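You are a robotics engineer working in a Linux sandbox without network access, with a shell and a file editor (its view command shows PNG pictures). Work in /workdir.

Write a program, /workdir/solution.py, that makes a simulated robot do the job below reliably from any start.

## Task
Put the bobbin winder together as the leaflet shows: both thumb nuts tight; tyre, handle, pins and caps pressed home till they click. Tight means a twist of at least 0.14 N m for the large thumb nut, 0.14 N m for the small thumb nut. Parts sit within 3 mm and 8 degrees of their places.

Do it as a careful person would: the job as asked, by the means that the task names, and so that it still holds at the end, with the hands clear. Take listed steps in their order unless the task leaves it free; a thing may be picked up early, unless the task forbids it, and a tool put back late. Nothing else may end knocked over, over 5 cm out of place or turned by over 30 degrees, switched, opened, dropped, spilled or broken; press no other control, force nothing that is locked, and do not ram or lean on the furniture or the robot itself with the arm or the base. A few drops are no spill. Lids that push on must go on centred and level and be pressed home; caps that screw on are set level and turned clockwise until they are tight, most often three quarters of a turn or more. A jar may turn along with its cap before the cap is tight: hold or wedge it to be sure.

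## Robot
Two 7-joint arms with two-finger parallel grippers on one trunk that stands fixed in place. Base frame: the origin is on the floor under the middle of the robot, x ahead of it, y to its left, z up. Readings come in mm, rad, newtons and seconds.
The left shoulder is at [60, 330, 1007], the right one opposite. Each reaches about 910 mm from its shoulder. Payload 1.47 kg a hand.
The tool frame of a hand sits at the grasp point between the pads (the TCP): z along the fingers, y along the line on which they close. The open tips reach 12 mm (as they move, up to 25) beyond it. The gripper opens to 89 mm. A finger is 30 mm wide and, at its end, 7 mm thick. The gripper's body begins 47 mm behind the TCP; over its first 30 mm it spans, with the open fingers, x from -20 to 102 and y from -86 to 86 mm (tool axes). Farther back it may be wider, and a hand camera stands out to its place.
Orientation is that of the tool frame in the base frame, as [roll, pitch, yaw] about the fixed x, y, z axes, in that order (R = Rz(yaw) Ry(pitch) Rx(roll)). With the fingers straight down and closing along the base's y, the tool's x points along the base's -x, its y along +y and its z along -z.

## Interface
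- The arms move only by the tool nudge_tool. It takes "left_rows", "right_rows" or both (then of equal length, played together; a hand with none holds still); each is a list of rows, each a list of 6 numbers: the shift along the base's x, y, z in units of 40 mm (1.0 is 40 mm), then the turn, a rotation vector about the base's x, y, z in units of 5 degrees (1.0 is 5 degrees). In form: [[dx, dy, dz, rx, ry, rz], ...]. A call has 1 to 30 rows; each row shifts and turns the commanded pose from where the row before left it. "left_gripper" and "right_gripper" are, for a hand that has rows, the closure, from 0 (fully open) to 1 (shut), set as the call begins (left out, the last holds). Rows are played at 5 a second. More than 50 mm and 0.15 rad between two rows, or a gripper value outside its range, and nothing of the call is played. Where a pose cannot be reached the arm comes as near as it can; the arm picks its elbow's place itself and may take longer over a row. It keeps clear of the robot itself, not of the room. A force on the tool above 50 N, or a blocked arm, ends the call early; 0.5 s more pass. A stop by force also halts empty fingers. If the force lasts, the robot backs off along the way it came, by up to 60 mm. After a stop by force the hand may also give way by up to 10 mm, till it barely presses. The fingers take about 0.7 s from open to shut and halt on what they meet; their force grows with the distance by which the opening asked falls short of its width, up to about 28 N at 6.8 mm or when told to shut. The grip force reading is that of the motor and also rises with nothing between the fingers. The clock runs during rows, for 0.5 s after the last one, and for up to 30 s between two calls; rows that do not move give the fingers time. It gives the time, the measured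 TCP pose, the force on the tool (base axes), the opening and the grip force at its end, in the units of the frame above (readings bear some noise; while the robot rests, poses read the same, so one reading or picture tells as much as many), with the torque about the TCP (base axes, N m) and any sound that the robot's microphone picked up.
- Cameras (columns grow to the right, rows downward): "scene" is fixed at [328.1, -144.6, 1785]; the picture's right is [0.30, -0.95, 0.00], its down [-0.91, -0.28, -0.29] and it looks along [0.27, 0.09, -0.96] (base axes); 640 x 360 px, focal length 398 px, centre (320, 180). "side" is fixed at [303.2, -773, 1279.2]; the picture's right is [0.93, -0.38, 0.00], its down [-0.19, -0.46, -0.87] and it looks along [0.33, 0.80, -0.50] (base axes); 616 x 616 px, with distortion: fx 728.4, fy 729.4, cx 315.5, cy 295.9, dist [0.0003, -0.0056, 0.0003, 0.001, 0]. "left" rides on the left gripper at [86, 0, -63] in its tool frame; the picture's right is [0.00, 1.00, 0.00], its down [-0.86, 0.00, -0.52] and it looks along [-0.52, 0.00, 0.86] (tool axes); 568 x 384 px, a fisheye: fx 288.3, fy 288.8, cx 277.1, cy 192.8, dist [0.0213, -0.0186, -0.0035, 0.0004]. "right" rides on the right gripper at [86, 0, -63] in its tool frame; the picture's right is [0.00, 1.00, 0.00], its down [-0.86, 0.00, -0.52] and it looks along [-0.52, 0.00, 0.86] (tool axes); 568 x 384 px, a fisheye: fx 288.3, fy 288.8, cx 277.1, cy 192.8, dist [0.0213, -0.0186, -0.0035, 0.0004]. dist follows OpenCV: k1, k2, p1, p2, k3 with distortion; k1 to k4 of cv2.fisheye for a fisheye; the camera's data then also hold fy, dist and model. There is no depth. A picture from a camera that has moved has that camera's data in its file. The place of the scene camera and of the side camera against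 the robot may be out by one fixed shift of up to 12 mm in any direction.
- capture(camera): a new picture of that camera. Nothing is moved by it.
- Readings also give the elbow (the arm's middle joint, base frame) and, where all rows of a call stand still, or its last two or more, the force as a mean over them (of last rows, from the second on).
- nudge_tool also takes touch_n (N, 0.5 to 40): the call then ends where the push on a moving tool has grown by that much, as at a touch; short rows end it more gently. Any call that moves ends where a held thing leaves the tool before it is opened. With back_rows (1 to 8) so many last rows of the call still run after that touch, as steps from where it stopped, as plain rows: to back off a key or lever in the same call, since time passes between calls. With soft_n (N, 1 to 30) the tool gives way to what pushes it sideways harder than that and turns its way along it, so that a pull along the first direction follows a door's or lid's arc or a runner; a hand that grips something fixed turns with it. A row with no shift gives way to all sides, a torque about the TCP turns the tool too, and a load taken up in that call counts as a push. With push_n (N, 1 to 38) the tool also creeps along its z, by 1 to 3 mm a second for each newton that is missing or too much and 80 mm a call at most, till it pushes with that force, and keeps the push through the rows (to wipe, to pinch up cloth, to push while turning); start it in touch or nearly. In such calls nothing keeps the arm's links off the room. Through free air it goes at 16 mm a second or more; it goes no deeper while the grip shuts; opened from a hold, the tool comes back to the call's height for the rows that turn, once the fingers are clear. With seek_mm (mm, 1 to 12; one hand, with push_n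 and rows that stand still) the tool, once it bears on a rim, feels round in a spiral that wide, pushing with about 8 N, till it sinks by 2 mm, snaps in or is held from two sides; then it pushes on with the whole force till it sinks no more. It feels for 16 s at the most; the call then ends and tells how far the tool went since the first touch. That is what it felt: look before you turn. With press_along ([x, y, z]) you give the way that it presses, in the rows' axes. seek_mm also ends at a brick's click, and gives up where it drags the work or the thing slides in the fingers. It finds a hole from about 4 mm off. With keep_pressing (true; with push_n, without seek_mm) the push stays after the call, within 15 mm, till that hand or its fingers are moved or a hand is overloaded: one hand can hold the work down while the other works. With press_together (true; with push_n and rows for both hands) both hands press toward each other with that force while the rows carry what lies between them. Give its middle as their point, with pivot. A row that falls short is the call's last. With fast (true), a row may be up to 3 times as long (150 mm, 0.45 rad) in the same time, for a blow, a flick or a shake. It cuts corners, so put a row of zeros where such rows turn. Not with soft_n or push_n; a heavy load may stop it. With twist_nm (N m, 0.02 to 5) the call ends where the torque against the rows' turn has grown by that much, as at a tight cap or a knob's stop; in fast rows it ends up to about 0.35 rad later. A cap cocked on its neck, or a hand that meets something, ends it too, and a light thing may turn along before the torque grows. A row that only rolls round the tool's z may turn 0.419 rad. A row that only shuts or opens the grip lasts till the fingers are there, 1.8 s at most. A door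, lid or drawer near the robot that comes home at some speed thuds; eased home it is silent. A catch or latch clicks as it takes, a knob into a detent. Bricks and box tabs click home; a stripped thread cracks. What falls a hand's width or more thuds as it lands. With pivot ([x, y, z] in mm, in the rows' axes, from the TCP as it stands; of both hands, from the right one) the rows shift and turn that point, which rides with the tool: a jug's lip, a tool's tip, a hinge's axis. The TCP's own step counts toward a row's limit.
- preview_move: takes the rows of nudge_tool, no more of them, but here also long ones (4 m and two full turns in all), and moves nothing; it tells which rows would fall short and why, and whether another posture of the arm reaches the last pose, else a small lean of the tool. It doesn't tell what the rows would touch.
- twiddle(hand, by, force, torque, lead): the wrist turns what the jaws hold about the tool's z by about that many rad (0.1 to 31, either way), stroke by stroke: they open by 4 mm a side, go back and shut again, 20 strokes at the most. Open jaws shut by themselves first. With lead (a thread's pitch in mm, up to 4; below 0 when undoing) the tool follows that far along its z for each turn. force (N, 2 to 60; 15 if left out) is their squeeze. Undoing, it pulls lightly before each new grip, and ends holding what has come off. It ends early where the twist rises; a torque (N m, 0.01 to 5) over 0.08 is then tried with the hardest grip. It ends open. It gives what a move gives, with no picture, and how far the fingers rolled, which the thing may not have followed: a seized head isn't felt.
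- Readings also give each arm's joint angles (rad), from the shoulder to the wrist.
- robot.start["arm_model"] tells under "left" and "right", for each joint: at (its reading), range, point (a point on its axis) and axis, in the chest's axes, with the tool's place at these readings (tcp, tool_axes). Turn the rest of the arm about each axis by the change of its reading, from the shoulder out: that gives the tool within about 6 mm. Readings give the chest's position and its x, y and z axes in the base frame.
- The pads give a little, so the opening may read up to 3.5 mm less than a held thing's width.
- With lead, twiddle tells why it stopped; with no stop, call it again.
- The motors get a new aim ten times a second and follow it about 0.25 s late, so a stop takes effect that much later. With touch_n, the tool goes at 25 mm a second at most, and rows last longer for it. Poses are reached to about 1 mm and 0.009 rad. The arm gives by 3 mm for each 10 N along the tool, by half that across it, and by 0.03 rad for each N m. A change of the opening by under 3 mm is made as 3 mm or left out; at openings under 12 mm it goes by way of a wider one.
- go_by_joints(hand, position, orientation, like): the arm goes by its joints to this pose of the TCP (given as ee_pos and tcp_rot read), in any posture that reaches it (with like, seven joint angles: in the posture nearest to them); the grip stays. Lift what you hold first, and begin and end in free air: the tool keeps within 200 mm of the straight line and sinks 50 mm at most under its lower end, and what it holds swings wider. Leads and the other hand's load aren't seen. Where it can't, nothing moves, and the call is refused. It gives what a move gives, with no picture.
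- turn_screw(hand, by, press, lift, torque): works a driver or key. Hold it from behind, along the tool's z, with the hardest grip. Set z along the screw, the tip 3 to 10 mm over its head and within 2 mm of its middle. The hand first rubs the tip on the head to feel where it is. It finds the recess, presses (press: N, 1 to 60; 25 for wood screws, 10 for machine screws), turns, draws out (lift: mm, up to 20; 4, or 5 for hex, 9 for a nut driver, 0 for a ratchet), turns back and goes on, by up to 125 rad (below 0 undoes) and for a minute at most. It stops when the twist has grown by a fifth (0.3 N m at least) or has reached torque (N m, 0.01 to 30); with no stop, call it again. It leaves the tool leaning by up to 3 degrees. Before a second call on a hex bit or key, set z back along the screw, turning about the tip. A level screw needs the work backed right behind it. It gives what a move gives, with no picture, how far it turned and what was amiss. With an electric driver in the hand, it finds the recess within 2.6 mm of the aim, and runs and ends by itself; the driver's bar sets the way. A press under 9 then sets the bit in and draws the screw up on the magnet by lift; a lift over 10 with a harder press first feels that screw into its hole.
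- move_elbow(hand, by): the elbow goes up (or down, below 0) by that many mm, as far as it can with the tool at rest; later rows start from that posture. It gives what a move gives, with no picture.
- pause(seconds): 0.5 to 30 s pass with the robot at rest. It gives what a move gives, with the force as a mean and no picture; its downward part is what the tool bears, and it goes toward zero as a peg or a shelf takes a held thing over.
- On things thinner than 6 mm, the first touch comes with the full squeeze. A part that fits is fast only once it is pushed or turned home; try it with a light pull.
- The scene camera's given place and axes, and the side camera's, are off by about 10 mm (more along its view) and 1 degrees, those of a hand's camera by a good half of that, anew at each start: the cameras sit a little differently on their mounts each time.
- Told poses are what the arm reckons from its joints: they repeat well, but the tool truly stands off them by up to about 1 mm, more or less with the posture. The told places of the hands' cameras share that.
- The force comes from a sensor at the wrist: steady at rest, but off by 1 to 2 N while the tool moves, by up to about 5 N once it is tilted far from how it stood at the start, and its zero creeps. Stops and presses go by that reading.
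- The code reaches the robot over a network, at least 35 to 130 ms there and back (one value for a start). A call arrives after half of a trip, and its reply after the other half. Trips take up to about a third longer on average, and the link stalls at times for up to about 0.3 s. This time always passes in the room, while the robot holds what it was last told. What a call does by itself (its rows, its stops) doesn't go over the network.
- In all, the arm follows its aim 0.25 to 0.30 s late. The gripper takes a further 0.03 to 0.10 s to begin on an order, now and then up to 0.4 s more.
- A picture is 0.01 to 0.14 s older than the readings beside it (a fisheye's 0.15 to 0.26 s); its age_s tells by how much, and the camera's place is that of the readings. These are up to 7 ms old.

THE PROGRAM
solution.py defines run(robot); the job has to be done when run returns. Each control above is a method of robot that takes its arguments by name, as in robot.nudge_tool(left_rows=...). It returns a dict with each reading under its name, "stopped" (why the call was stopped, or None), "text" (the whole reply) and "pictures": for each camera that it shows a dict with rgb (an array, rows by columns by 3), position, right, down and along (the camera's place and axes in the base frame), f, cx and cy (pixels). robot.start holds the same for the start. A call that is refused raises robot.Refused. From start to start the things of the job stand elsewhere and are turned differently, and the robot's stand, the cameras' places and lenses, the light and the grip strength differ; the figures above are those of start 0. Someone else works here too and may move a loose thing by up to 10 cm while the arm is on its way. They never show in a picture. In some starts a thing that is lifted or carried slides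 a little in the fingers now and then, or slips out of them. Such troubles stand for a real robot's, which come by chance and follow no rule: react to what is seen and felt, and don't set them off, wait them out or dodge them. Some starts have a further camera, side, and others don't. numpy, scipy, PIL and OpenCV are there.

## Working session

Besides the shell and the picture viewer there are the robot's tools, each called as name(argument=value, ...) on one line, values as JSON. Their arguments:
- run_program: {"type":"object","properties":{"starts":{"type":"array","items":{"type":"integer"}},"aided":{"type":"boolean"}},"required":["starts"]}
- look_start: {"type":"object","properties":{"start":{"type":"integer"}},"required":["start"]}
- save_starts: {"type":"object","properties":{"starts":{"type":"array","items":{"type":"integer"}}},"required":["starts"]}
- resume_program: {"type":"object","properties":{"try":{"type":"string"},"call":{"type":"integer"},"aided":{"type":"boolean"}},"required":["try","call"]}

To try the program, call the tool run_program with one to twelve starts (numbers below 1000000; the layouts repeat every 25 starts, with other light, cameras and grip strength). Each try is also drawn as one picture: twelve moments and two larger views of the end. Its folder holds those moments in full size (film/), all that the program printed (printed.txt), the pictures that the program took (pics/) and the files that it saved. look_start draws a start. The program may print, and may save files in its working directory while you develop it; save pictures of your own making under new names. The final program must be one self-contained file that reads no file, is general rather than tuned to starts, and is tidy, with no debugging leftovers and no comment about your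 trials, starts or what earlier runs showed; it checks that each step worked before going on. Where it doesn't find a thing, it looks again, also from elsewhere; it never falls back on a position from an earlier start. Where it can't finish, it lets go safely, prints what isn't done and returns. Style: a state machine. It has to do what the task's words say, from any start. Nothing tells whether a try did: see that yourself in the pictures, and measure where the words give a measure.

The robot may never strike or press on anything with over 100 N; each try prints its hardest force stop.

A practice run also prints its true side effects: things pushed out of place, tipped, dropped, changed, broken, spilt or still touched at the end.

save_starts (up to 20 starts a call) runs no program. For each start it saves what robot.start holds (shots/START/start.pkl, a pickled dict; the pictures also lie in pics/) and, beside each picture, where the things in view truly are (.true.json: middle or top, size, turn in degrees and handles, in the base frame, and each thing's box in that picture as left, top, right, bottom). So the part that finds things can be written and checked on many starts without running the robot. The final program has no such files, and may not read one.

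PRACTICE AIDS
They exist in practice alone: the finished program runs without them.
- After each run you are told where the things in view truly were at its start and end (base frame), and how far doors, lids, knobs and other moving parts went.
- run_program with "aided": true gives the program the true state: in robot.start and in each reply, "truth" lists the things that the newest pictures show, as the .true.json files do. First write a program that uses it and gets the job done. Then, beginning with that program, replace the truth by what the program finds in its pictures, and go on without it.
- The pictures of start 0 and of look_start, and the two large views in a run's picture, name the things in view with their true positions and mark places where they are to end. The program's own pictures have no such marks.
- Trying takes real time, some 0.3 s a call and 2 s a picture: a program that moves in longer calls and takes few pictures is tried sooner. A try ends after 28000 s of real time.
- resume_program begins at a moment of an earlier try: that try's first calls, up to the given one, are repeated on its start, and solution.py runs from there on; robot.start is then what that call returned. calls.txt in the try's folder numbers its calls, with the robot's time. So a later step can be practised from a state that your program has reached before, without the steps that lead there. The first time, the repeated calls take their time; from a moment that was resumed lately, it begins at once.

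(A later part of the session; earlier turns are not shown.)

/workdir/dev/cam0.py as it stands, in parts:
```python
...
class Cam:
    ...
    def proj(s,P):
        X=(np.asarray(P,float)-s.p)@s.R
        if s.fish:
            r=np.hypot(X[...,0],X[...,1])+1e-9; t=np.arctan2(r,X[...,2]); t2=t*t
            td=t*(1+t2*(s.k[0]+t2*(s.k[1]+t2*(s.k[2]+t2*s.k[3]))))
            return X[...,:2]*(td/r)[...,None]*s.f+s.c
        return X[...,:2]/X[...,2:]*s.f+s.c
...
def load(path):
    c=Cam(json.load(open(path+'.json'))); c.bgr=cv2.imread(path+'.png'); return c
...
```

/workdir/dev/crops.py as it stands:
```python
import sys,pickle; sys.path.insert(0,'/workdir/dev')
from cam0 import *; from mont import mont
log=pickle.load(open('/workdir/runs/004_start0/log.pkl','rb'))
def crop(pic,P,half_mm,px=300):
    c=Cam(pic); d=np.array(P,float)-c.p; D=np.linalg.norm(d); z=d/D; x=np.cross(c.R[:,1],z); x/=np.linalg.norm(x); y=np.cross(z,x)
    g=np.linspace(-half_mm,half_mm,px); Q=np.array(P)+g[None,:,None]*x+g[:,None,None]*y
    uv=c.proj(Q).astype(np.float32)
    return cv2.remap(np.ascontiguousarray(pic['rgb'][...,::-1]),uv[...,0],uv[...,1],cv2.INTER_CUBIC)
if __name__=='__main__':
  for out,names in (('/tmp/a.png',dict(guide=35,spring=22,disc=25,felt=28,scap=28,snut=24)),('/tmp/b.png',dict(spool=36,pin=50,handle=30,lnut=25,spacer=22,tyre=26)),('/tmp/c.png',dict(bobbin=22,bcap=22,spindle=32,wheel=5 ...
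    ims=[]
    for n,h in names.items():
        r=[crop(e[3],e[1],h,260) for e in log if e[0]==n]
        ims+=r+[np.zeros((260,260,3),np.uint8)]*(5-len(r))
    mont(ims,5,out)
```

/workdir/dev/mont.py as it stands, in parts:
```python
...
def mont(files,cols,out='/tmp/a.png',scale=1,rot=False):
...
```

View /tmp/a.png

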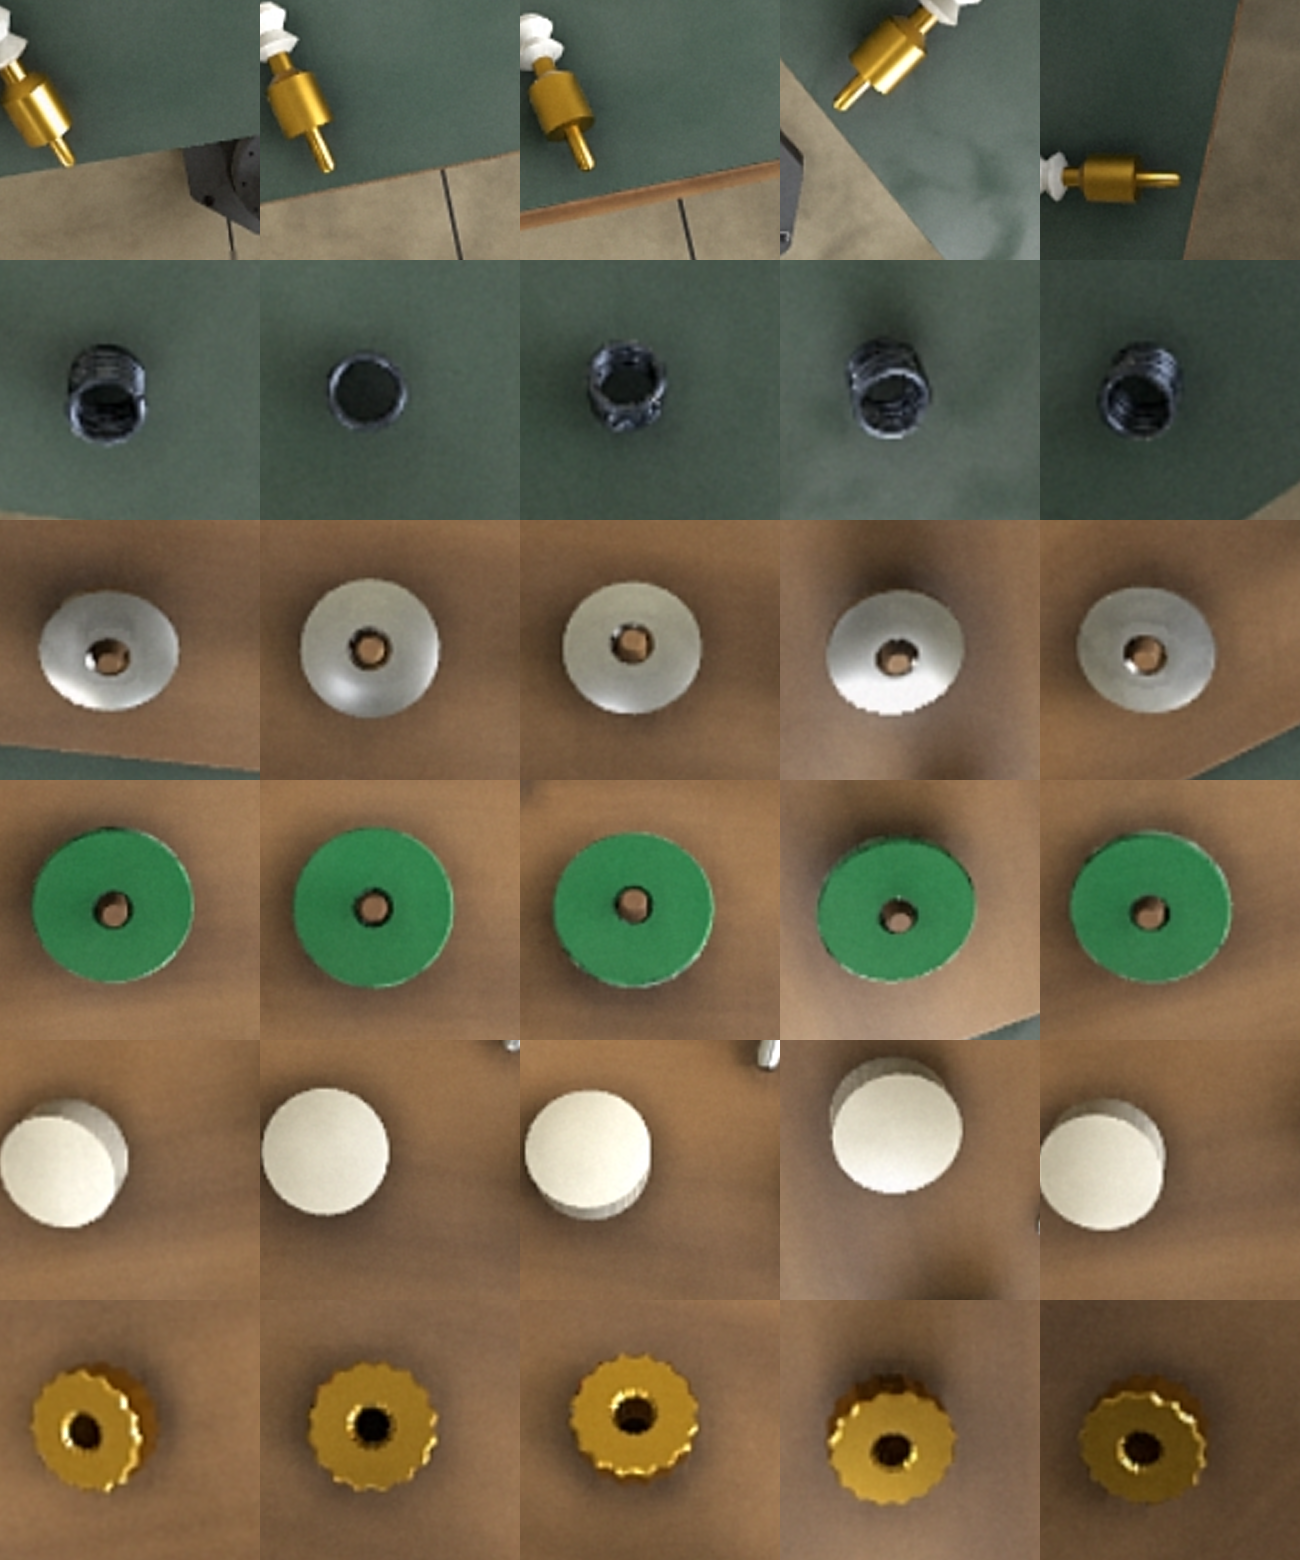

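View /tmp/b.png

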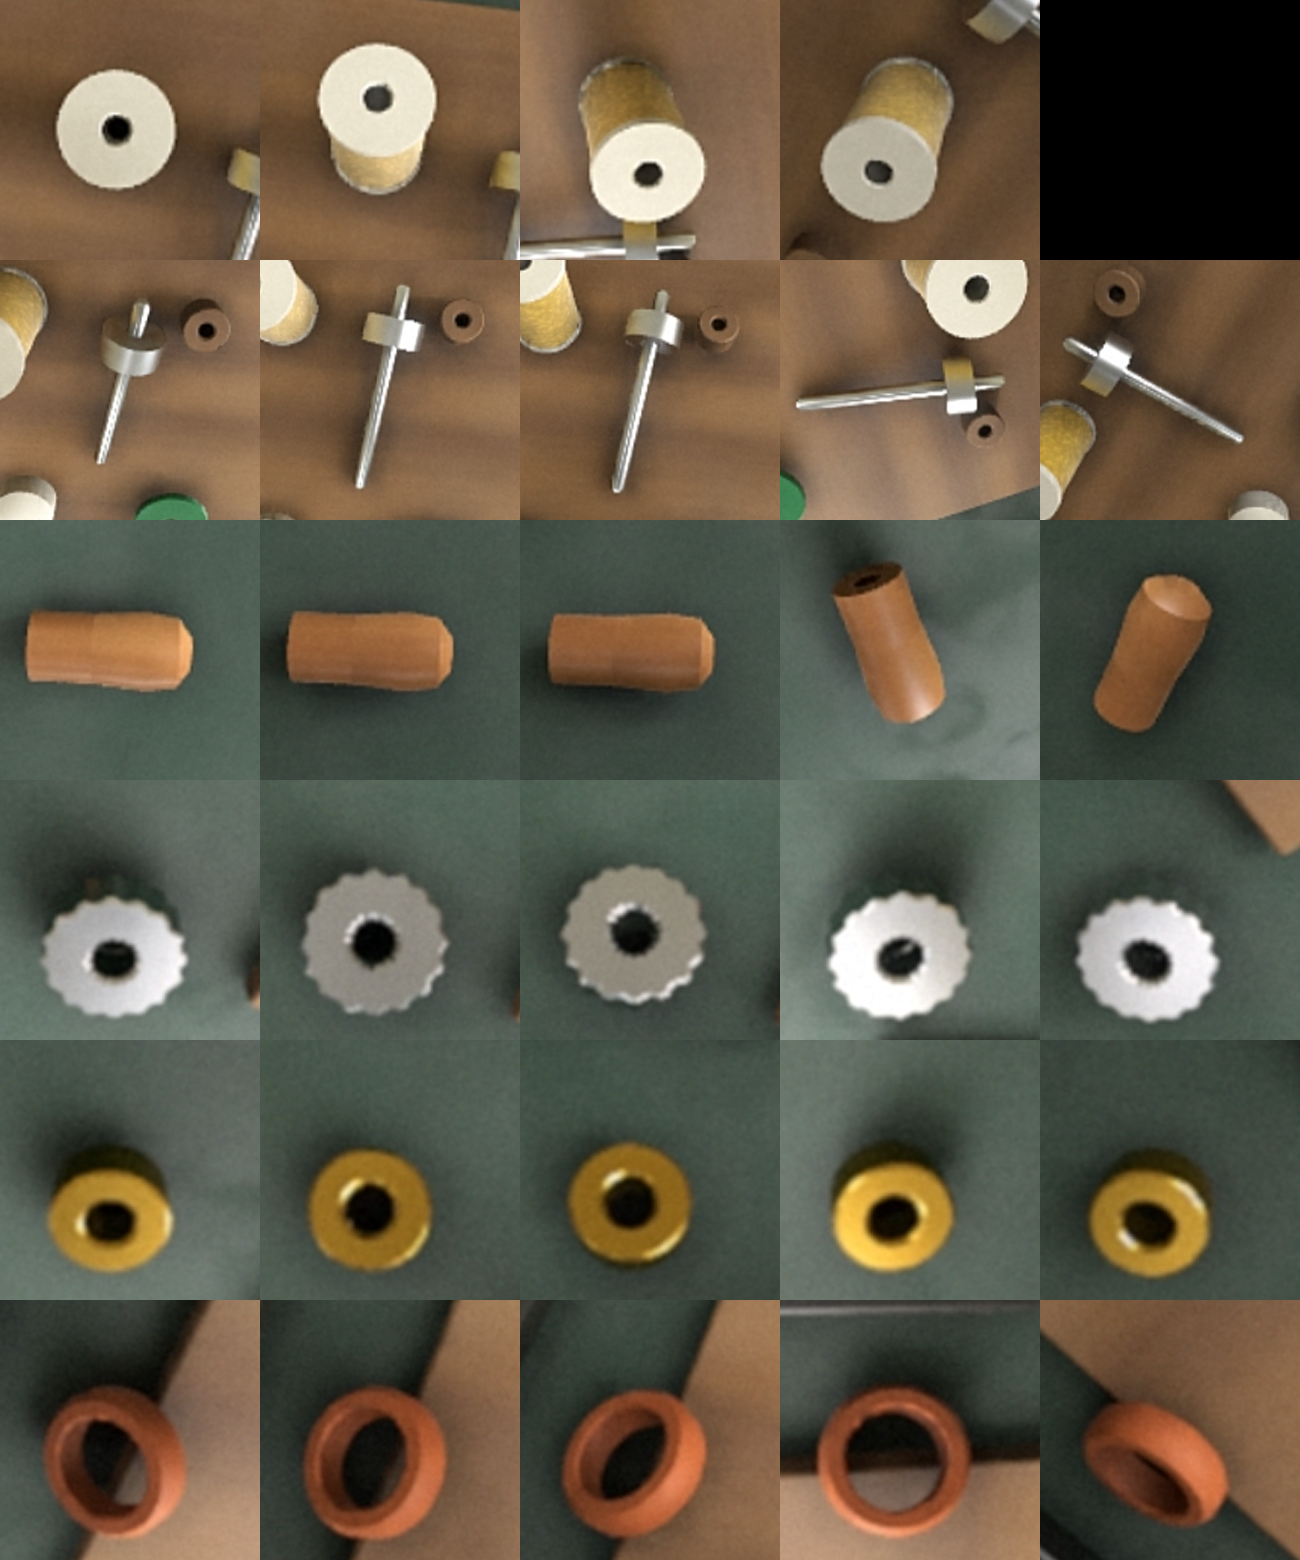

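View /tmp/c.png

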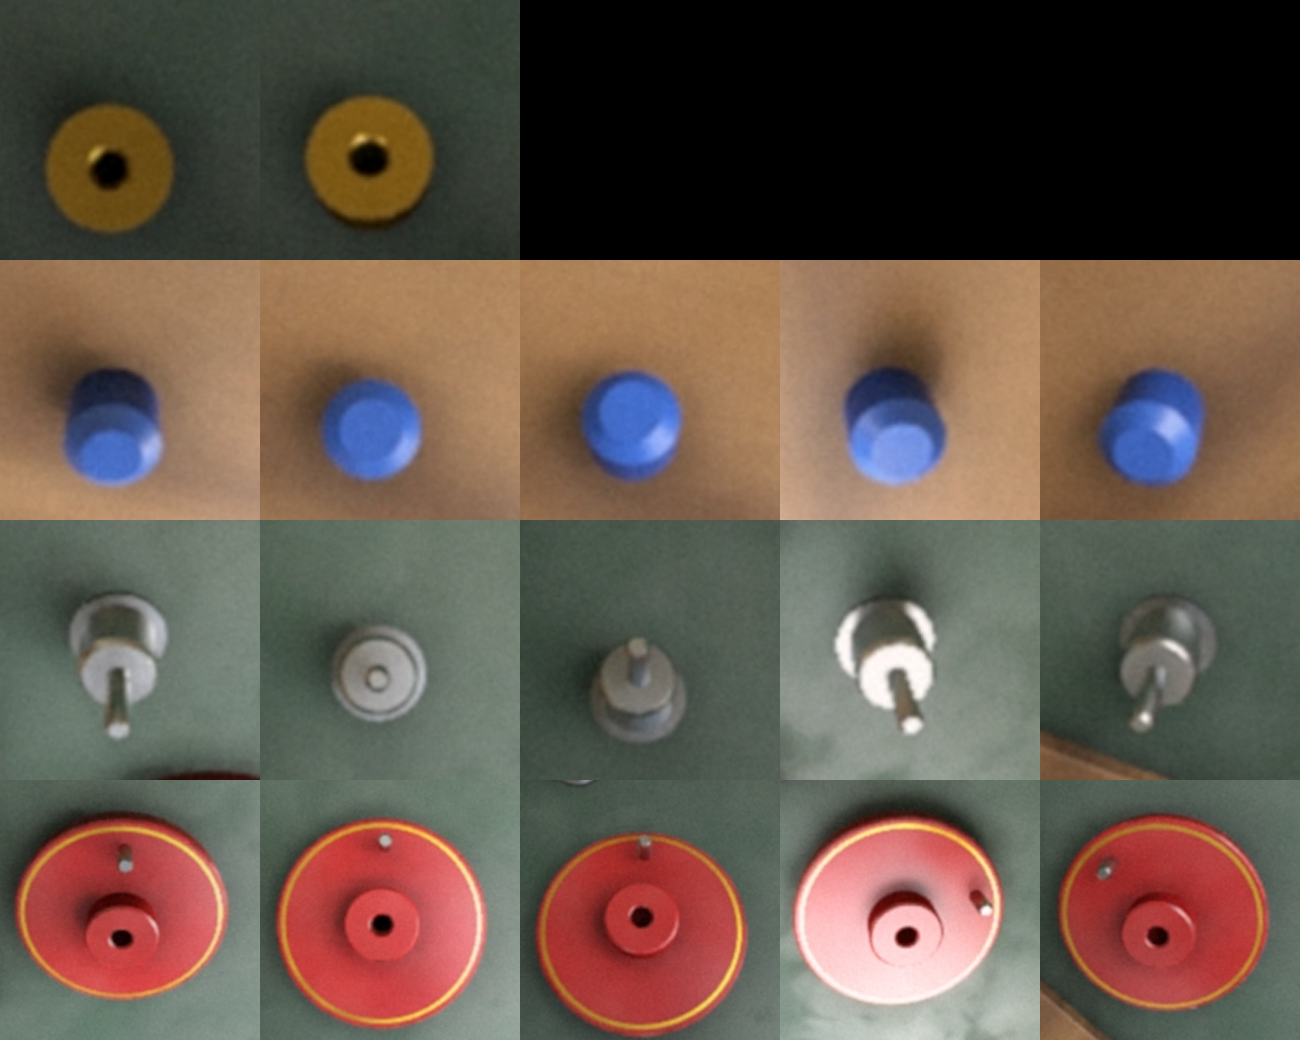

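```bash
cd /workdir; python3 - <<'E'
import sys; sys.path.insert(0,'dev')
from crops import *
b=[e for e in log if e[0].startswith('base')]
print(len(b))
mont([np.ascontiguousarray(b[i][3]['rgb'][...,::-1]) for i in (0,2,3,5,8,13,15,17,19)],3)
E
```

```text
22
```

View /tmp/a.png

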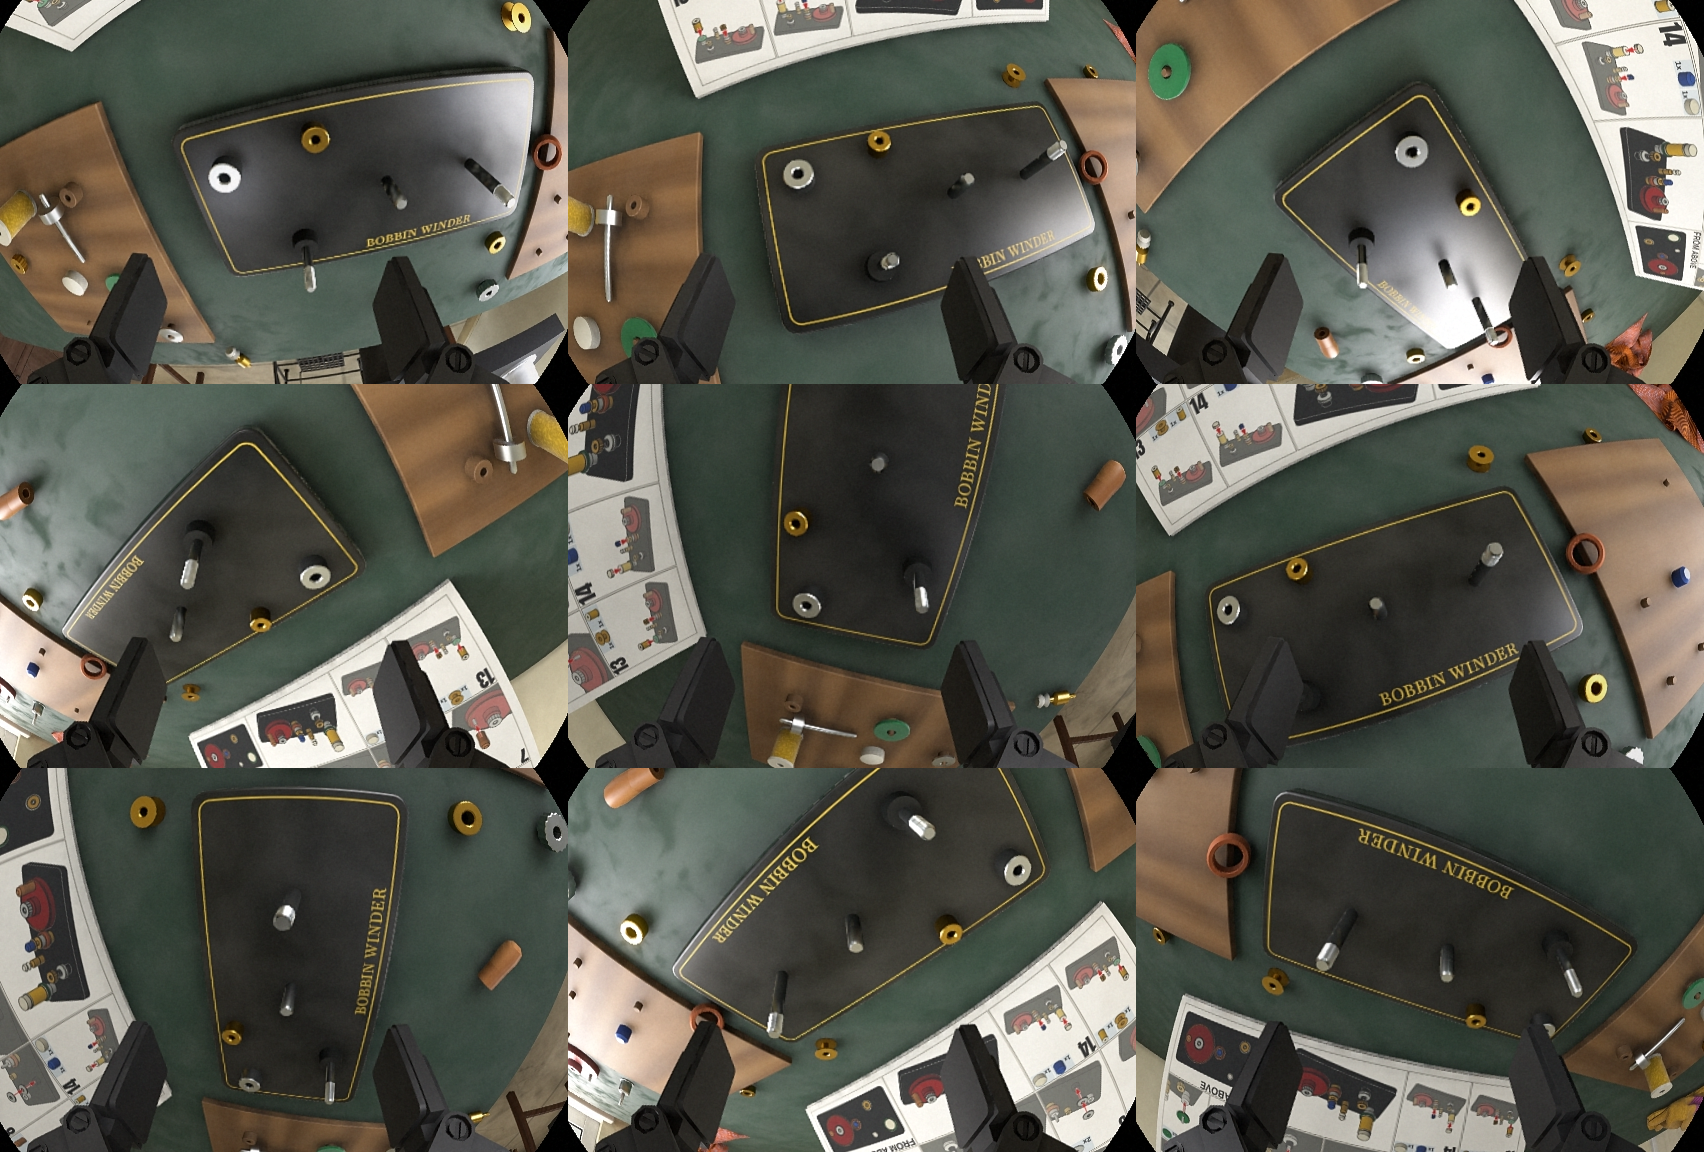

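```bash
cd /workdir; cat > dev/ba0.py <<'E'
import sys,pickle; sys.path.insert(0,'/workdir/dev')
from cam0 import *; from mont import mont
from scipy.optimize import least_squares
from scipy.ndimage import map_coordinates, gaussian_filter1d
from scipy.spatial.transform import Rotation as Rot
np.set_printoptions(precision=2,suppress=True,linewidth=200)
log=pickle.load(open('/workdir/runs/004_start0/log.pkl','rb'))
def mk(pic,m):
    c=Cam(pic); c.p=c.p+c.R@m[:3]; c.R=c.R@Rot.from_rotvec(np.radians(m[3:6])).as_matrix(); c.bgr=np.ascontiguousarray(pic['rgb'][...,::-1]); return c
def stripe(b):
    x,y,z,yaw,hx,hy=b
    ty=np.linspace(-1,1,40)*(hy-8); tx=np.linspace(-1,1,20)*(hx-8)
    P=np.concatenate([np.c_[np.full(40,hx),ty],np.c_[np.full(40,-hx),ty],np.c_[tx,np.full(20,hy)],np.c_[tx,np.full(20,-hy)]])
    T=np.concatenate([np.tile([0,1.],(80,1)),np.tile([1.,0],(40,1))])
    c,s=np.cos(np.radians(yaw)),np.sin(np.radians(yaw)); R=np.array([[c,-s],[s,c]])
    return np.c_[P@R.T+[x,y],np.full(120,z)],np.c_[T@R.T,np.zeros(120)]
def meas(c,b,rng):
    P,T=stripe(b); u=c.proj(P); t=c.proj(P+T)-u; t/=np.linalg.norm(t,axis=1)[:,None]; n=np.c_[-t[:,1],t[:,0]]
    im=c.bgr.astype(float); Y=(im[...,2]+im[...,1])/2-im[...,0]
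    s=np.arange(-rng-4,rng+4.01,0.5); Q=u[:,None]+n[:,None]*s[None,:,None]
    pr=sum(map_coordinates(Y,[Q[...,1]+k*t[:,1:],Q[...,0]+k*t[:,:1]],order=1,cval=0) for k in(-1.5,0,1.5))/3
    pr=gaussian_filter1d(pr,1.5,axis=1); r=pr[:,8:-8]-np.maximum(pr[:,:-16],pr[:,16:]); k=r.argmax(1); ok=r.max(1)>12
    i=np.arange(len(k)); k=k+8; a,bb,cc=pr[i,k-1],pr[i,k],pr[i,k+1]; d=np.clip(0.5*(a-cc)/(a-2*bb+cc-1e-9),-1,1)
    return u+n*(s[k]+0.5*d)[:,None],n,ok
if __name__=='__main__':
  pics=[e[3] for e in log if e[0].startswith('base')]
  x=np.r_[np.zeros(6),750,100,754,0,55,115]
  for rng in (25,12,6,3,3):
    M=[meas(mk(p,x[:6]),x[6:],rng) for p in pics]
    def res(x,per=False):
        P,_=stripe(x[6:]); r=[(((mk(p,x[:6]).proj(P)-q)*n).sum(1))[ok] for p,(q,n,ok) in zip(pics,M)]
        return r if per else np.concatenate(r)
    x=least_squares(res,x,loss='cauchy',f_scale=max(rng/5,1)).x; print(x,np.median(np.abs(res(x))))
  # per view pose error
  P,_=stripe(x[6:])
  for p,(q,n,ok) in zip(pics,M):
    def r(d):
        c=mk(p,x[:6]); c.p=c.p+d[:3]; c.R=Rot.from_rotvec(np.radians(d[3:])).as_matrix()@c.R
        return np.r_[((c.proj(P)-q)*n).sum(1)[ok]/0.2,d[:3]/1,d[3:]/0.1]
    s=least_squares(r,np.zeros(6),loss='soft_l1'); print(ok.sum(),s.x,'med',np.median(np.abs(s.fun[:-6]))*0.2,p['position'],p['age_s'])
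  pickle.dump(x,open('/tmp/ba0.pkl','wb'))
E
python3 dev/ba0.py
```

```text
[  3.48  -0.22   2.39  -0.05   0.2   -0.72 737.23  89.82 757.03   0.12  53.58 113.53] 0.3965501486416283
[  3.61   0.01   1.7    0.02   0.15  -0.67 737.06  89.79 757.35   0.09  53.7  113.63] 0.2678184190654418
[  3.66   0.01   1.63   0.03   0.15  -0.68 737.04  89.78 757.33   0.08  53.75 113.69] 0.2502982739318703
[  3.67  -0.03   1.63   0.02   0.15  -0.68 737.05  89.78 757.31   0.09  53.76 113.71] 0.24158510900781144
[  3.67  -0.03   1.62   0.02   0.15  -0.68 737.05  89.78 757.31   0.09  53.76 113.71] 0.24095095776060896
94 [ 0.04  0.02 -0.44 -0.13  0.03 -0.13] med 0.023492077217772796 [833.6 139.9 906.3] 0.216
113 [-0.04  0.48 -0.22  0.05 -0.07 -0.04] med 0.018806320185489125 [750.  161.3 931.3] 0.214
112 [-0.28  0.55 -0.54  0.11  0.02 -0.03] med 0.024640314614080894 [699.2 173.9 923.8] 0.209
65 [ 0.34 -0.23 -0.51  0.04 -0.02 -0.09] med 0.015529849825472009 [773.3 242.1 915.6] 0.214
77 [ 0.29  0.51 -0.19 -0.12  0.05 -0.05] med 0.021401625340892808 [736.7  78.3 915.9] 0.233
101 [-0.01  0.38  0.3  -0.17  0.12  0.  ] med 0.023443199516777292 [658.7 224.  896.5] 0.214
101 [-0.03  0.42  0.36 -0.17  0.11  0.02] med 0.02486375144685221 [658.7 223.9 896.4] 0.221
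101 [-0.04  0.42  0.34 -0.17  0.11  0.02] med 0.026212798293649503 [658.7 223.9 896.4] 0.218
77 [ 0.23  0.89  0.47 -0.31  0.14  0.02] med 0.028540232163200847 [734.8  76.9 914.1] 0.203
107 [ 0.58  0.37  0.93 -0.21  0.23 -0.03] med 0.027797218680116156 [646.3 124.6 897. ] 0.227
94 [ 0.01  0.6   0.66 -0.21  0.06  0.01] med 0.037036929042721045 [728.   37.8 983.7] 0.218
106 [-0.07  0.57  0.95 -0.21 -0.01 -0.04] med 0.023925549224467164 [ 754.6  158.7 1015.8] 0.209
107 [ 0.05  0.72  0.57 -0.19 -0.   -0.02] med 0.0168633081666444 [750.9  69.  931.2] 0.22
104 [ 0.51  0.72  0.6  -0.12  0.11  0.01] med 0.05067393078549603 [700.2  88.4 923. ] 0.215
99 [-0.17  0.76 -0.17 -0.18 -0.06 -0.  ] med 0.02581764060248365 [781.6 146.  914.1] 0.206
112 [ 0.13  0.77  0.07 -0.21  0.06  0.02] med 0.046470207167659386 [724.8 -11.4 915. ] 0.224
102 [ 0.26  0.16 -0.01 -0.11  0.08  0.05] med 0.029192518183872286 [660.7 136.3 895.4] 0.219
102 [ 0.26  0.15 -0.05 -0.11  0.09  0.05] med 0.03121380940436169 [660.7 136.3 895.4] 0.216
112 [ 0.3   0.61 -0.05 -0.21  0.1  -0.01] med 0.042150001197079325 [725.9 -10.  914.8] 0.235
113 [ 0.52  0.73  0.26 -0.14  0.23 -0.01] med 0.03413306660707205 [643.3  47.9 898.4] 0.209
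108 [ 0.23  0.55 -0.35 -0.03  0.07 -0.01] med 0.056938851839408125 [713.4 -48.2 984.6] 0.21
102 [ 0.11  0.48  0.45 -0.12  0.03 -0.05] med 0.021747173635599457 [ 755.9   67.6 1016.6] 0.234
```

```bash
cd /workdir; cat > /tmp/g.py <<'E'
import sys; sys.path.insert(0,'/workdir/dev')
from cam0 import *; from base0 import *; from mont import mont
P='/workdir/runs/003_start0/pics/'
def plane(n,R,p,e1,e2,r1,r2,off=np.zeros(3),s=3.5):
    c=load(P+n); a=np.arange(r1[0],r1[1],1/s); b=np.arange(r2[0],r2[1],1/s)
    Q=p+(a[None,:,None]*np.array(e1)+b[:,None,None]*np.array(e2)+off)@R.T
    uv=c.proj(Q).astype(np.float32); im=cv2.remap(c.bgr,uv[...,0],uv[...,1],cv2.INTER_CUBIC)
    for v in range(-200,200,20):
        if r1[0]<v<r1[1]: x=int((v-r1[0])*s); cv2.line(im,(x,0),(x,im.shape[0]),(0,0,255) if v==0 else (255,200,0),1); cv2.putText(im,str(v),(x+2,12),0,0.4,(0,0,255),1)
        if r2[0]<v<r2[1]: y=int((v-r2[0])*s); cv2.line(im,(0,y),(im.shape[1],y),(0,0,255) if v==0 else (255,200,0),1); cv2.putText(im,str(v),(2,y-2),0,0.4,(0,0,255),1)
    return im
p=np.array([550.8,-249.8,899.3])
mont([plane('051_side',ori(0,0,-25),p,[1,0,0],[0,0,1],(-80,130),(-190,50)),plane('055_side',ori(0,0,65),p,[0,1,0],[0,0,1],(-105,105),(-190,50))],2)
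E
python3 /tmp/g.py
cat > dev/ba1.py <<'E'
from ba0 import *
x=pickle.load(open('/tmp/ba0.pkl','rb'))
pics=[e[3] for e in log if e[0].startswith('base')]; pics=[p for i,p in enumerate(pics) if i not in (6,7,17)]
M=[meas(mk(p,x[:6]),x[6:],3) for p in pics]; N=len(pics)
def cam(y,i):
    c=mk(pics[i],y[:6]); d=y[12+6*i:18+6*i]; c.p=c.p+d[:3]; c.R=Rot.from_rotvec(np.radians(d[3:])).as_matrix()@c.R; return c
def res(y):
    P,_=stripe(y[6:12]); r=[(((cam(y,i).proj(P)-q)*n).sum(1))[ok]/0.06 for i,(q,n,ok) in enumerate(M)]
    return np.concatenate(r+[(y[12:].reshape(-1,6)/[.4,.4,.4,.08,.08,.08]).ravel()])
y=least_squares(res,np.r_[x,np.zeros(6*N)],loss='soft_l1',max_nfev=25).x; print(y[:12])
cams=[cam(y,i) for i in range(N)]
pickle.dump((y,cams),open('/tmp/ba1.pkl','wb'))
E
cd dev; python3 ba1.py
```

```text
[  3.48   0.13   1.63   0.1    0.25  -0.69 736.85  89.34 757.1    0.13  53.8  113.73]
```

View /tmp/a.png

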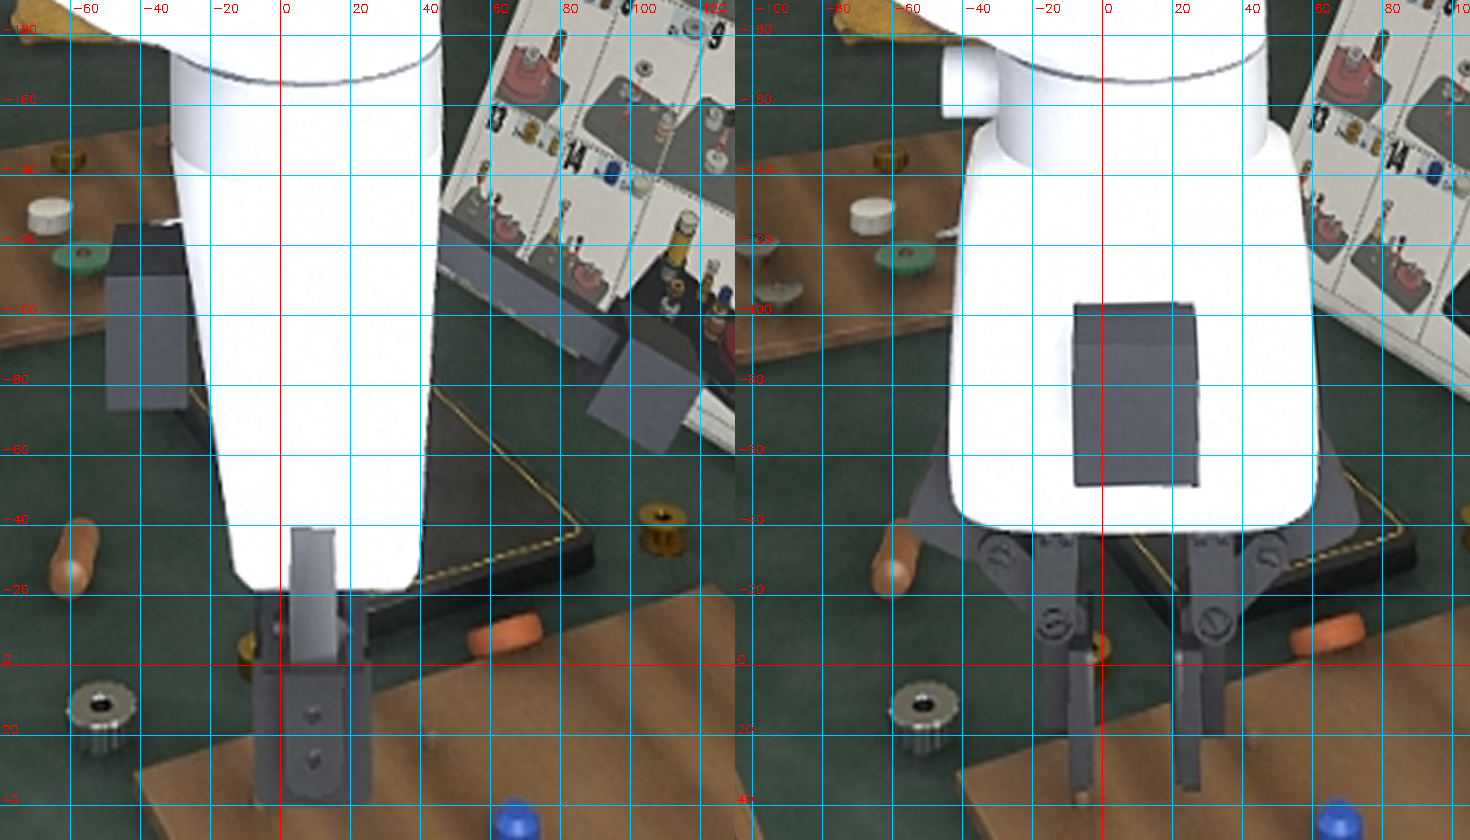

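```bash
mkdir -p /workdir/src; cd /workdir; cat > src/s10_geom.py <<'E'
import itertools
from dataclasses import dataclass, field
from enum import Enum, auto

import cv2
import numpy as np
from scipy import ndimage
from scipy.optimize import least_squares, linear_sum_assignment
from scipy.spatial.transform import Rotation

# ----------------------------------------------------------------------------
# Geometry (mm and degrees, unless a name says otherwise)
# ----------------------------------------------------------------------------

UP = np.array([0.0, 0.0, 1.0])


def norm(v):
    return float(np.linalg.norm(v))


def unit(v):
    v = np.asarray(v, float)
    return v / (np.linalg.norm(v, axis=-1, keepdims=True) + 1e-12)


def cross(a, b):
    return np.stack([a[..., 1] * b[..., 2] - a[..., 2] * b[..., 1],
                     a[..., 2] * b[..., 0] - a[..., 0] * b[..., 2],
                     a[..., 0] * b[..., 1] - a[..., 1] * b[..., 0]], -1)


def sind(a):
    return np.sin(np.radians(a))


def cosd(a):
    return np.cos(np.radians(a))


def angle(a, b):
    return float(np.degrees(np.arctan2(norm(cross(a, b)), a @ b)))


def heading(v):
    return float(np.degrees(np.arctan2(v[1], v[0])))


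def level(azimuth):
    """The level unit vector with this heading."""
    return np.array([cosd(azimuth), sind(azimuth), 0.0])


def wrap(a):
    return (a + 180.0) % 360.0 - 180.0


def turn(rotvec):
    return cv2.Rodrigues(np.radians(np.asarray(rotvec, float)))[0]


def turn_between(a, b):
    """The shortest rotation that carries direction a onto direction b."""
    axis = cross(a, b)
    if norm(axis) < 1e-9:
        axis = across(a)[0]
    return turn(unit(axis) * angle(a, b))


def rotvec_of(rot):
    return Rotation.from_matrix(rot).as_rotvec(degrees=True)


def across(axis):
    """Two unit vectors that are square to the axis and to each other."""
    first = unit(cross(UP if abs(axis[2]) < 0.9 else level(90), axis))
    return first, cross(axis, first)


def hand_frame(azimuth, lean, roll=0.0):
    """Tool axes with the fingers leaning toward the azimuth and the camera on top."""
    return turn([0, 0, azimuth]) @ turn([0, -lean, 0]) @ turn([0, 0, roll]) @ np.diag([1.0, -1.0, -1.0])


@dataclass
class Pose:
    p: np.ndarray
    rot: np.ndarray

    def out(self, local):
        return np.asarray(local) @ self.rot.T + self.p

    def into(self, world):
        return (np.asarray(world) - self.p) @ self.rot

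    def __matmul__(self, other):
        return Pose(self.out(other.p), self.rot @ other.rot)

    def inverse(self):
        return Pose(-self.p @ self.rot, self.rot.T)

    def shifted(self, by):
        return Pose(self.p + by, self.rot)

    def turned(self, rot, about):
        return Pose(about + rot @ (self.p - about), rot @ self.rot)

    def toward(self, other, share):
        return Pose(self.p + share * (other.p - self.p), turn(share * rotvec_of(other.rot @ self.rot.T)) @ self.rot)
E
cat > src/s40_kin.py <<'E'
from s10_geom import *
# ----------------------------------------------------------------------------
# The arm's joints
# ----------------------------------------------------------------------------


def spin(angles, axis):
    """Rotation matrices about the y (1) or z (2) axis, for angles in rad."""
    angles = np.asarray(angles, float)
    i, j = (2, 0) if axis == 1 else (0, 1)
    rot = np.zeros(angles.shape + (3, 3))
    rot[..., axis, axis] = 1
    rot[..., i, i] = rot[..., j, j] = np.cos(angles)
    rot[..., j, i] = np.sin(angles)
    rot[..., i, j] = -np.sin(angles)
    return rot


class Kinematics:
    """Forward and closed-form inverse kinematics of one arm."""

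    UPPER = np.array([52.5, 0.0, 293.0])
    FORE = np.array([-77.5, 0.0, 342.5])
    HAND = np.array([-76.0, 0.0, 246.8])
    TOOL = np.diag([-1.0, -1.0, 1.0])
    SPAN = 640.0

    def __init__(self, model, chest):
        self.shoulder = np.array(model['point'][0]) + chest
        self.sense = np.array([np.sign(model['axis'][0][2]), 1.0] * 4)[:7]
        self.limits = np.array(model['range'])

    def azimuth(self, point):
        return heading(point - self.shoulder)

    def stretch(self, p, rot):
        """How far the wrist has to be from the shoulder at least."""
        z = rot[..., 2]
        back = p - self.HAND[2] * z - self.shoulder
        along = (back * z).sum(-1)
        aside = np.sqrt(np.maximum((back * back).sum(-1) - along ** 2, 0))
        return np.hypot(along, aside + self.HAND[0])

    def forward(self, q):
        """The tool's pose, the elbow and the wrist."""
        a = q * self.sense
        rot = spin(a[0], 2) @ spin(a[1], 1) @ spin(a[2], 2)
        elbow = self.shoulder + rot @ self.UPPER
        rot = rot @ spin(a[3], 1)
        wrist = elbow + rot @ self.FORE
        rot = rot @ spin(a[4], 2) @ spin(a[5], 1)
        return Pose(wrist + rot @ self.HAND, rot @ spin(a[6], 2) @ self.TOOL), elbow, wrist

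    def postures(self, pose):
        """Joint angles that reach the pose, with their elbows and wrists."""
        a7 = np.tile(np.radians(np.arange(-166.0, 167.0, 2.0)), 2)
        side = np.repeat([1.0, -1.0], len(a7) // 2)
        r6 = pose.rot @ self.TOOL @ spin(-a7, 2)
        reach = pose.p - r6 @ self.HAND - self.shoulder
        far = np.linalg.norm(reach, axis=1)
        upper, fore = norm(self.UPPER), norm(self.FORE)
        bend = np.arccos(np.clip((far ** 2 - upper ** 2 - fore ** 2) / (2 * upper * fore), -1, 1))
        a4 = bend + np.arctan2(self.UPPER[0], self.UPPER[2]) - np.arctan2(self.FORE[0], self.FORE[2])
        r4 = spin(a4, 1)
        local = unit(self.UPPER + r4 @ self.FORE)
        local_y = np.broadcast_to(level(90), local.shape)
        local_frame = np.stack([local, local_y, cross(local, local_y)], -1)
        forearm = np.einsum('nij,ni->nj', local_frame, r4[:, :, 2])
        out = unit(reach)
        left = unit(cross(UP, out))
        high = cross(out, left)
        axis6 = r6[:, :, 1]
        c, s = (axis6 * high).sum(1) * forearm[:, 2], -(axis6 * left).sum(1) * forearm[:, 2]
        ratio = -(axis6 * out).sum(1) * forearm[:, 0] / (np.hypot(c, s) + 1e-9)
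        swivel = np.arctan2(s, c) + side * np.arccos(np.clip(ratio, -1, 1))
        y = left * np.cos(swivel)[:, None] + high * np.sin(swivel)[:, None]
        r3 = np.stack([out, y, cross(out, y)], -1) @ local_frame.transpose(0, 2, 1)
        wrist = (r3 @ r4).transpose(0, 2, 1) @ r6
        a5 = np.arctan2(-wrist[:, 0, 1], wrist[:, 1, 1])
        a6 = np.arctan2(-wrist[:, 2, 0], wrist[:, 2, 2])
        flip = np.where((r3[:, :2, 2] * out[:, :2]).sum(1) < 0, -1.0, 1.0)
        a1 = np.arctan2(flip * r3[:, 1, 2], flip * r3[:, 0, 2])
        a2 = flip * np.arccos(np.clip(r3[:, 2, 2], -1, 1))
        a3 = np.arctan2(flip * r3[:, 2, 1], -flip * r3[:, 2, 0])
        q = np.stack([a1, a2, a3, a4, a5, a6, a7], 1) * self.sense
        good = (far < self.SPAN + 6) & (np.abs(ratio) <= 1)
        good &= ((q > self.limits[:, 0] + 0.15) & (q < self.limits[:, 1] - 0.15)).all(1)
        return q[good], (self.shoulder + r3 @ self.UPPER)[good], (self.shoulder + reach)[good], swivel[good]

    def posture(self, pose, floor):
        """The most comfortable posture (elbow up, wrist above the floor) and its strain, or None."""
        q, elbow, wrist, swivel = self.postures(pose)
        if not len(q):
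            return None, np.inf
        strain = (wrap(np.degrees(swivel)) / 50) ** 2 + (q[:, 4] / 1.6) ** 2
        strain += (np.maximum(np.abs(q[:, 6]) - 2.2, 0) / 0.5) ** 2 + (np.maximum(0.8 - q[:, 3], 0) / 0.25) ** 2
        strain += 100 * (np.minimum(elbow[:, 2] - 60, wrist[:, 2]) < floor)
        best = int(strain.argmin())
        return (q[best], strain[best]) if strain[best] < 8 else (None, np.inf)
E
cat > /tmp/t.py <<'E'
import sys,pickle,time; sys.path.insert(0,'/workdir/src')
from s40_kin import *
np.set_printoptions(precision=2,suppress=True,linewidth=200)
s=pickle.load(open('/workdir/shots/0/start.pkl','rb'))
for h in ('left','right'):
    k=Kinematics(s['arm_model'][h],np.array(s['chest position']))
    print(k.forward(np.array(s[h+'_joint angles']))[0].p, s[h+'_ee_pos'])
    for p,az,lean,roll in (([600,100,780],0,0,0),([750,0,790],None,25,0),([750,0,790],None,50,0),([750,0,790],None,60,0),([600,0,770],90,40,180),([600,0,770],-90,40,180),([600,0,770],0,40,180),([600,0,770],0,50,0),([600,0,770],60,50,0),([600,0,770],-60,50,0)):
        p=np.array(p,float); az=k.azimuth(p) if az is None else az
        P=Pose(p,hand_frame(az,lean,roll)); t=time.time(); q,c=k.posture(P,820); t=time.time()-t
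        if q is None: print(h,p,az,lean,roll,'none',k.stretch(P.p,P.rot)); continue
        F,e,w=k.forward(q); print(h,p,round(az),lean,roll,q,round(c,2),round(norm(F.p-p),3),round(norm(rotvec_of(F.rot@P.rot.T)),3),e,w,round(t*1e3,1))
E
python3 /tmp/t.py
```

```text
[ 429.52  170.4  1073.39] [429.8, 170.8, 1073.9]
left [600. 100. 780.] 0 0 0 [ 0.38  0.62  0.03  1.73 -0.03  0.79  0.42] 0.0 0.0 0.0 [ 258.33  249.96 1213.94] [ 530.57  130.91 1026.8 ] 1.1
left [750.   0. 790.] -26 25 0 [ 0.45  0.98 -0.    1.24  0.    0.48 -0.  ] 0.0 0.0 0.0 [ 305.53  212.54 1127.3 ] [593.76  74.71 981.56] 0.6
left [750.   0. 790.] -26 50 0 [ 0.45  0.97 -0.    1.58 -0.   -0.28 -0.  ] 0.0 0.0 0.0 [ 304.22  213.17 1130.55] [535.37 102.64 890.42] 0.5
left [750.   0. 790.] -26 60 0 [ 0.45  1.04 -0.    1.59 -0.   -0.54 -0.  ] 0.0 0.0 0.0 [ 311.98  209.46 1109.61] [522.9  108.6  847.58] 0.5
left [600.   0. 770.] 90 40 180 none 660.2475335320972
left [600.   0. 770.] -90 40 180 [0.01 0.77 0.47 1.77 0.71 0.53 1.29] 0.33 0.0 0.0 [ 297.5   303.27 1184.3 ] [526.94 142.59 972.53] 0.4
left [600.   0. 770.] 0 40 180 [ 1.31  0.84 -0.74  2.03 -0.05 -0.07 -2.2 ] 0.38 0.0 0.0 [ 157.33  103.35 1173.56] [407.14  61.49 930.35] 0.4
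left [600.   0. 770.] 0 50 0 [ 0.78  0.9   0.12  1.76  1.31 -0.72 -0.66] 0.68 0.0 0.0 [ 241.64  141.58 1148.69] [372.44 -46.79 882.76] 0.5
left [600.   0. 770.] 60 50 0 [ 0.98  1.05 -0.26  1.2  -0.63  1.27  2.16] 0.22 0.0 0.0 [ 228.05  105.87 1107.46] [ 464.56 -108.57  961.2 ] 0.5
left [600.   0. 770.] -60 50 0 [ 0.27  0.87 -0.04  1.84 -1.21 -0.65  0.56] 0.57 0.0 0.0 [ 308.76  264.26 1156.51] [519.63 219.75 879.27] 0.4
[ 442.55 -135.41 1006.36] [442.4, -135.2, 1005.9]
right [600. 100. 780.] 0 0 0 [ 0.68  1.01 -0.02  1.05  0.02  1.08  0.66] 0.0 0.0 0.0 [ 274.17 -156.6  1119.36] [ 540.11   53.21 1026.8 ] 0.4
right [750.   0. 790.] 26 25 0 [ 0.45  0.98 -0.    1.24  0.    0.48  0.  ] 0.0 0.0 0.0 [ 305.53 -212.54 1127.3 ] [593.76 -74.71 981.56] 0.4
right [750.   0. 790.] 26 50 0 [ 0.45  0.97  0.    1.58 -0.   -0.28  0.  ] 0.0 0.0 0.0 [ 304.22 -213.17 1130.55] [ 535.37 -102.64  890.42] 0.4
right [750.   0. 790.] 26 60 0 [ 0.45  1.04  0.    1.59 -0.   -0.54  0.  ] 0.0 0.0 0.0 [ 311.98 -209.46 1109.61] [ 522.9  -108.6   847.58] 0.4
right [600.   0. 770.] 90 40 180 [0.01 0.77 0.47 1.77 0.71 0.53 1.29] 0.33 0.0 0.0 [ 297.5  -303.27 1184.3 ] [ 526.94 -142.59  972.53] 0.4
right [600.   0. 770.] -90 40 180 none 660.2475335320972
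right [600.   0. 770.] 0 40 180 [ 1.31  0.84 -0.74  2.03 -0.05 -0.07 -2.2 ] 0.38 0.0 0.0 [ 157.33 -103.35 1173.56] [407.14 -61.49 930.35] 0.4
right [600.   0. 770.] 0 50 0 [ 0.78  0.9   0.12  1.76  1.31 -0.72 -0.66] 0.68 0.0 0.0 [ 241.64 -141.58 1148.69] [372.44  46.79 882.76] 0.4
right [600.   0. 770.] 60 50 0 [ 0.27  0.87 -0.04  1.84 -1.21 -0.65  0.56] 0.57 0.0 0.0 [ 308.76 -264.26 1156.51] [ 519.63 -219.75  879.27] 0.5
right [600.   0. 770.] -60 50 0 [ 0.98  1.05 -0.26  1.2  -0.63  1.27  2.16] 0.22 0.0 0.0 [ 228.05 -105.87 1107.46] [464.56 108.57 961.2 ] 0.4
```

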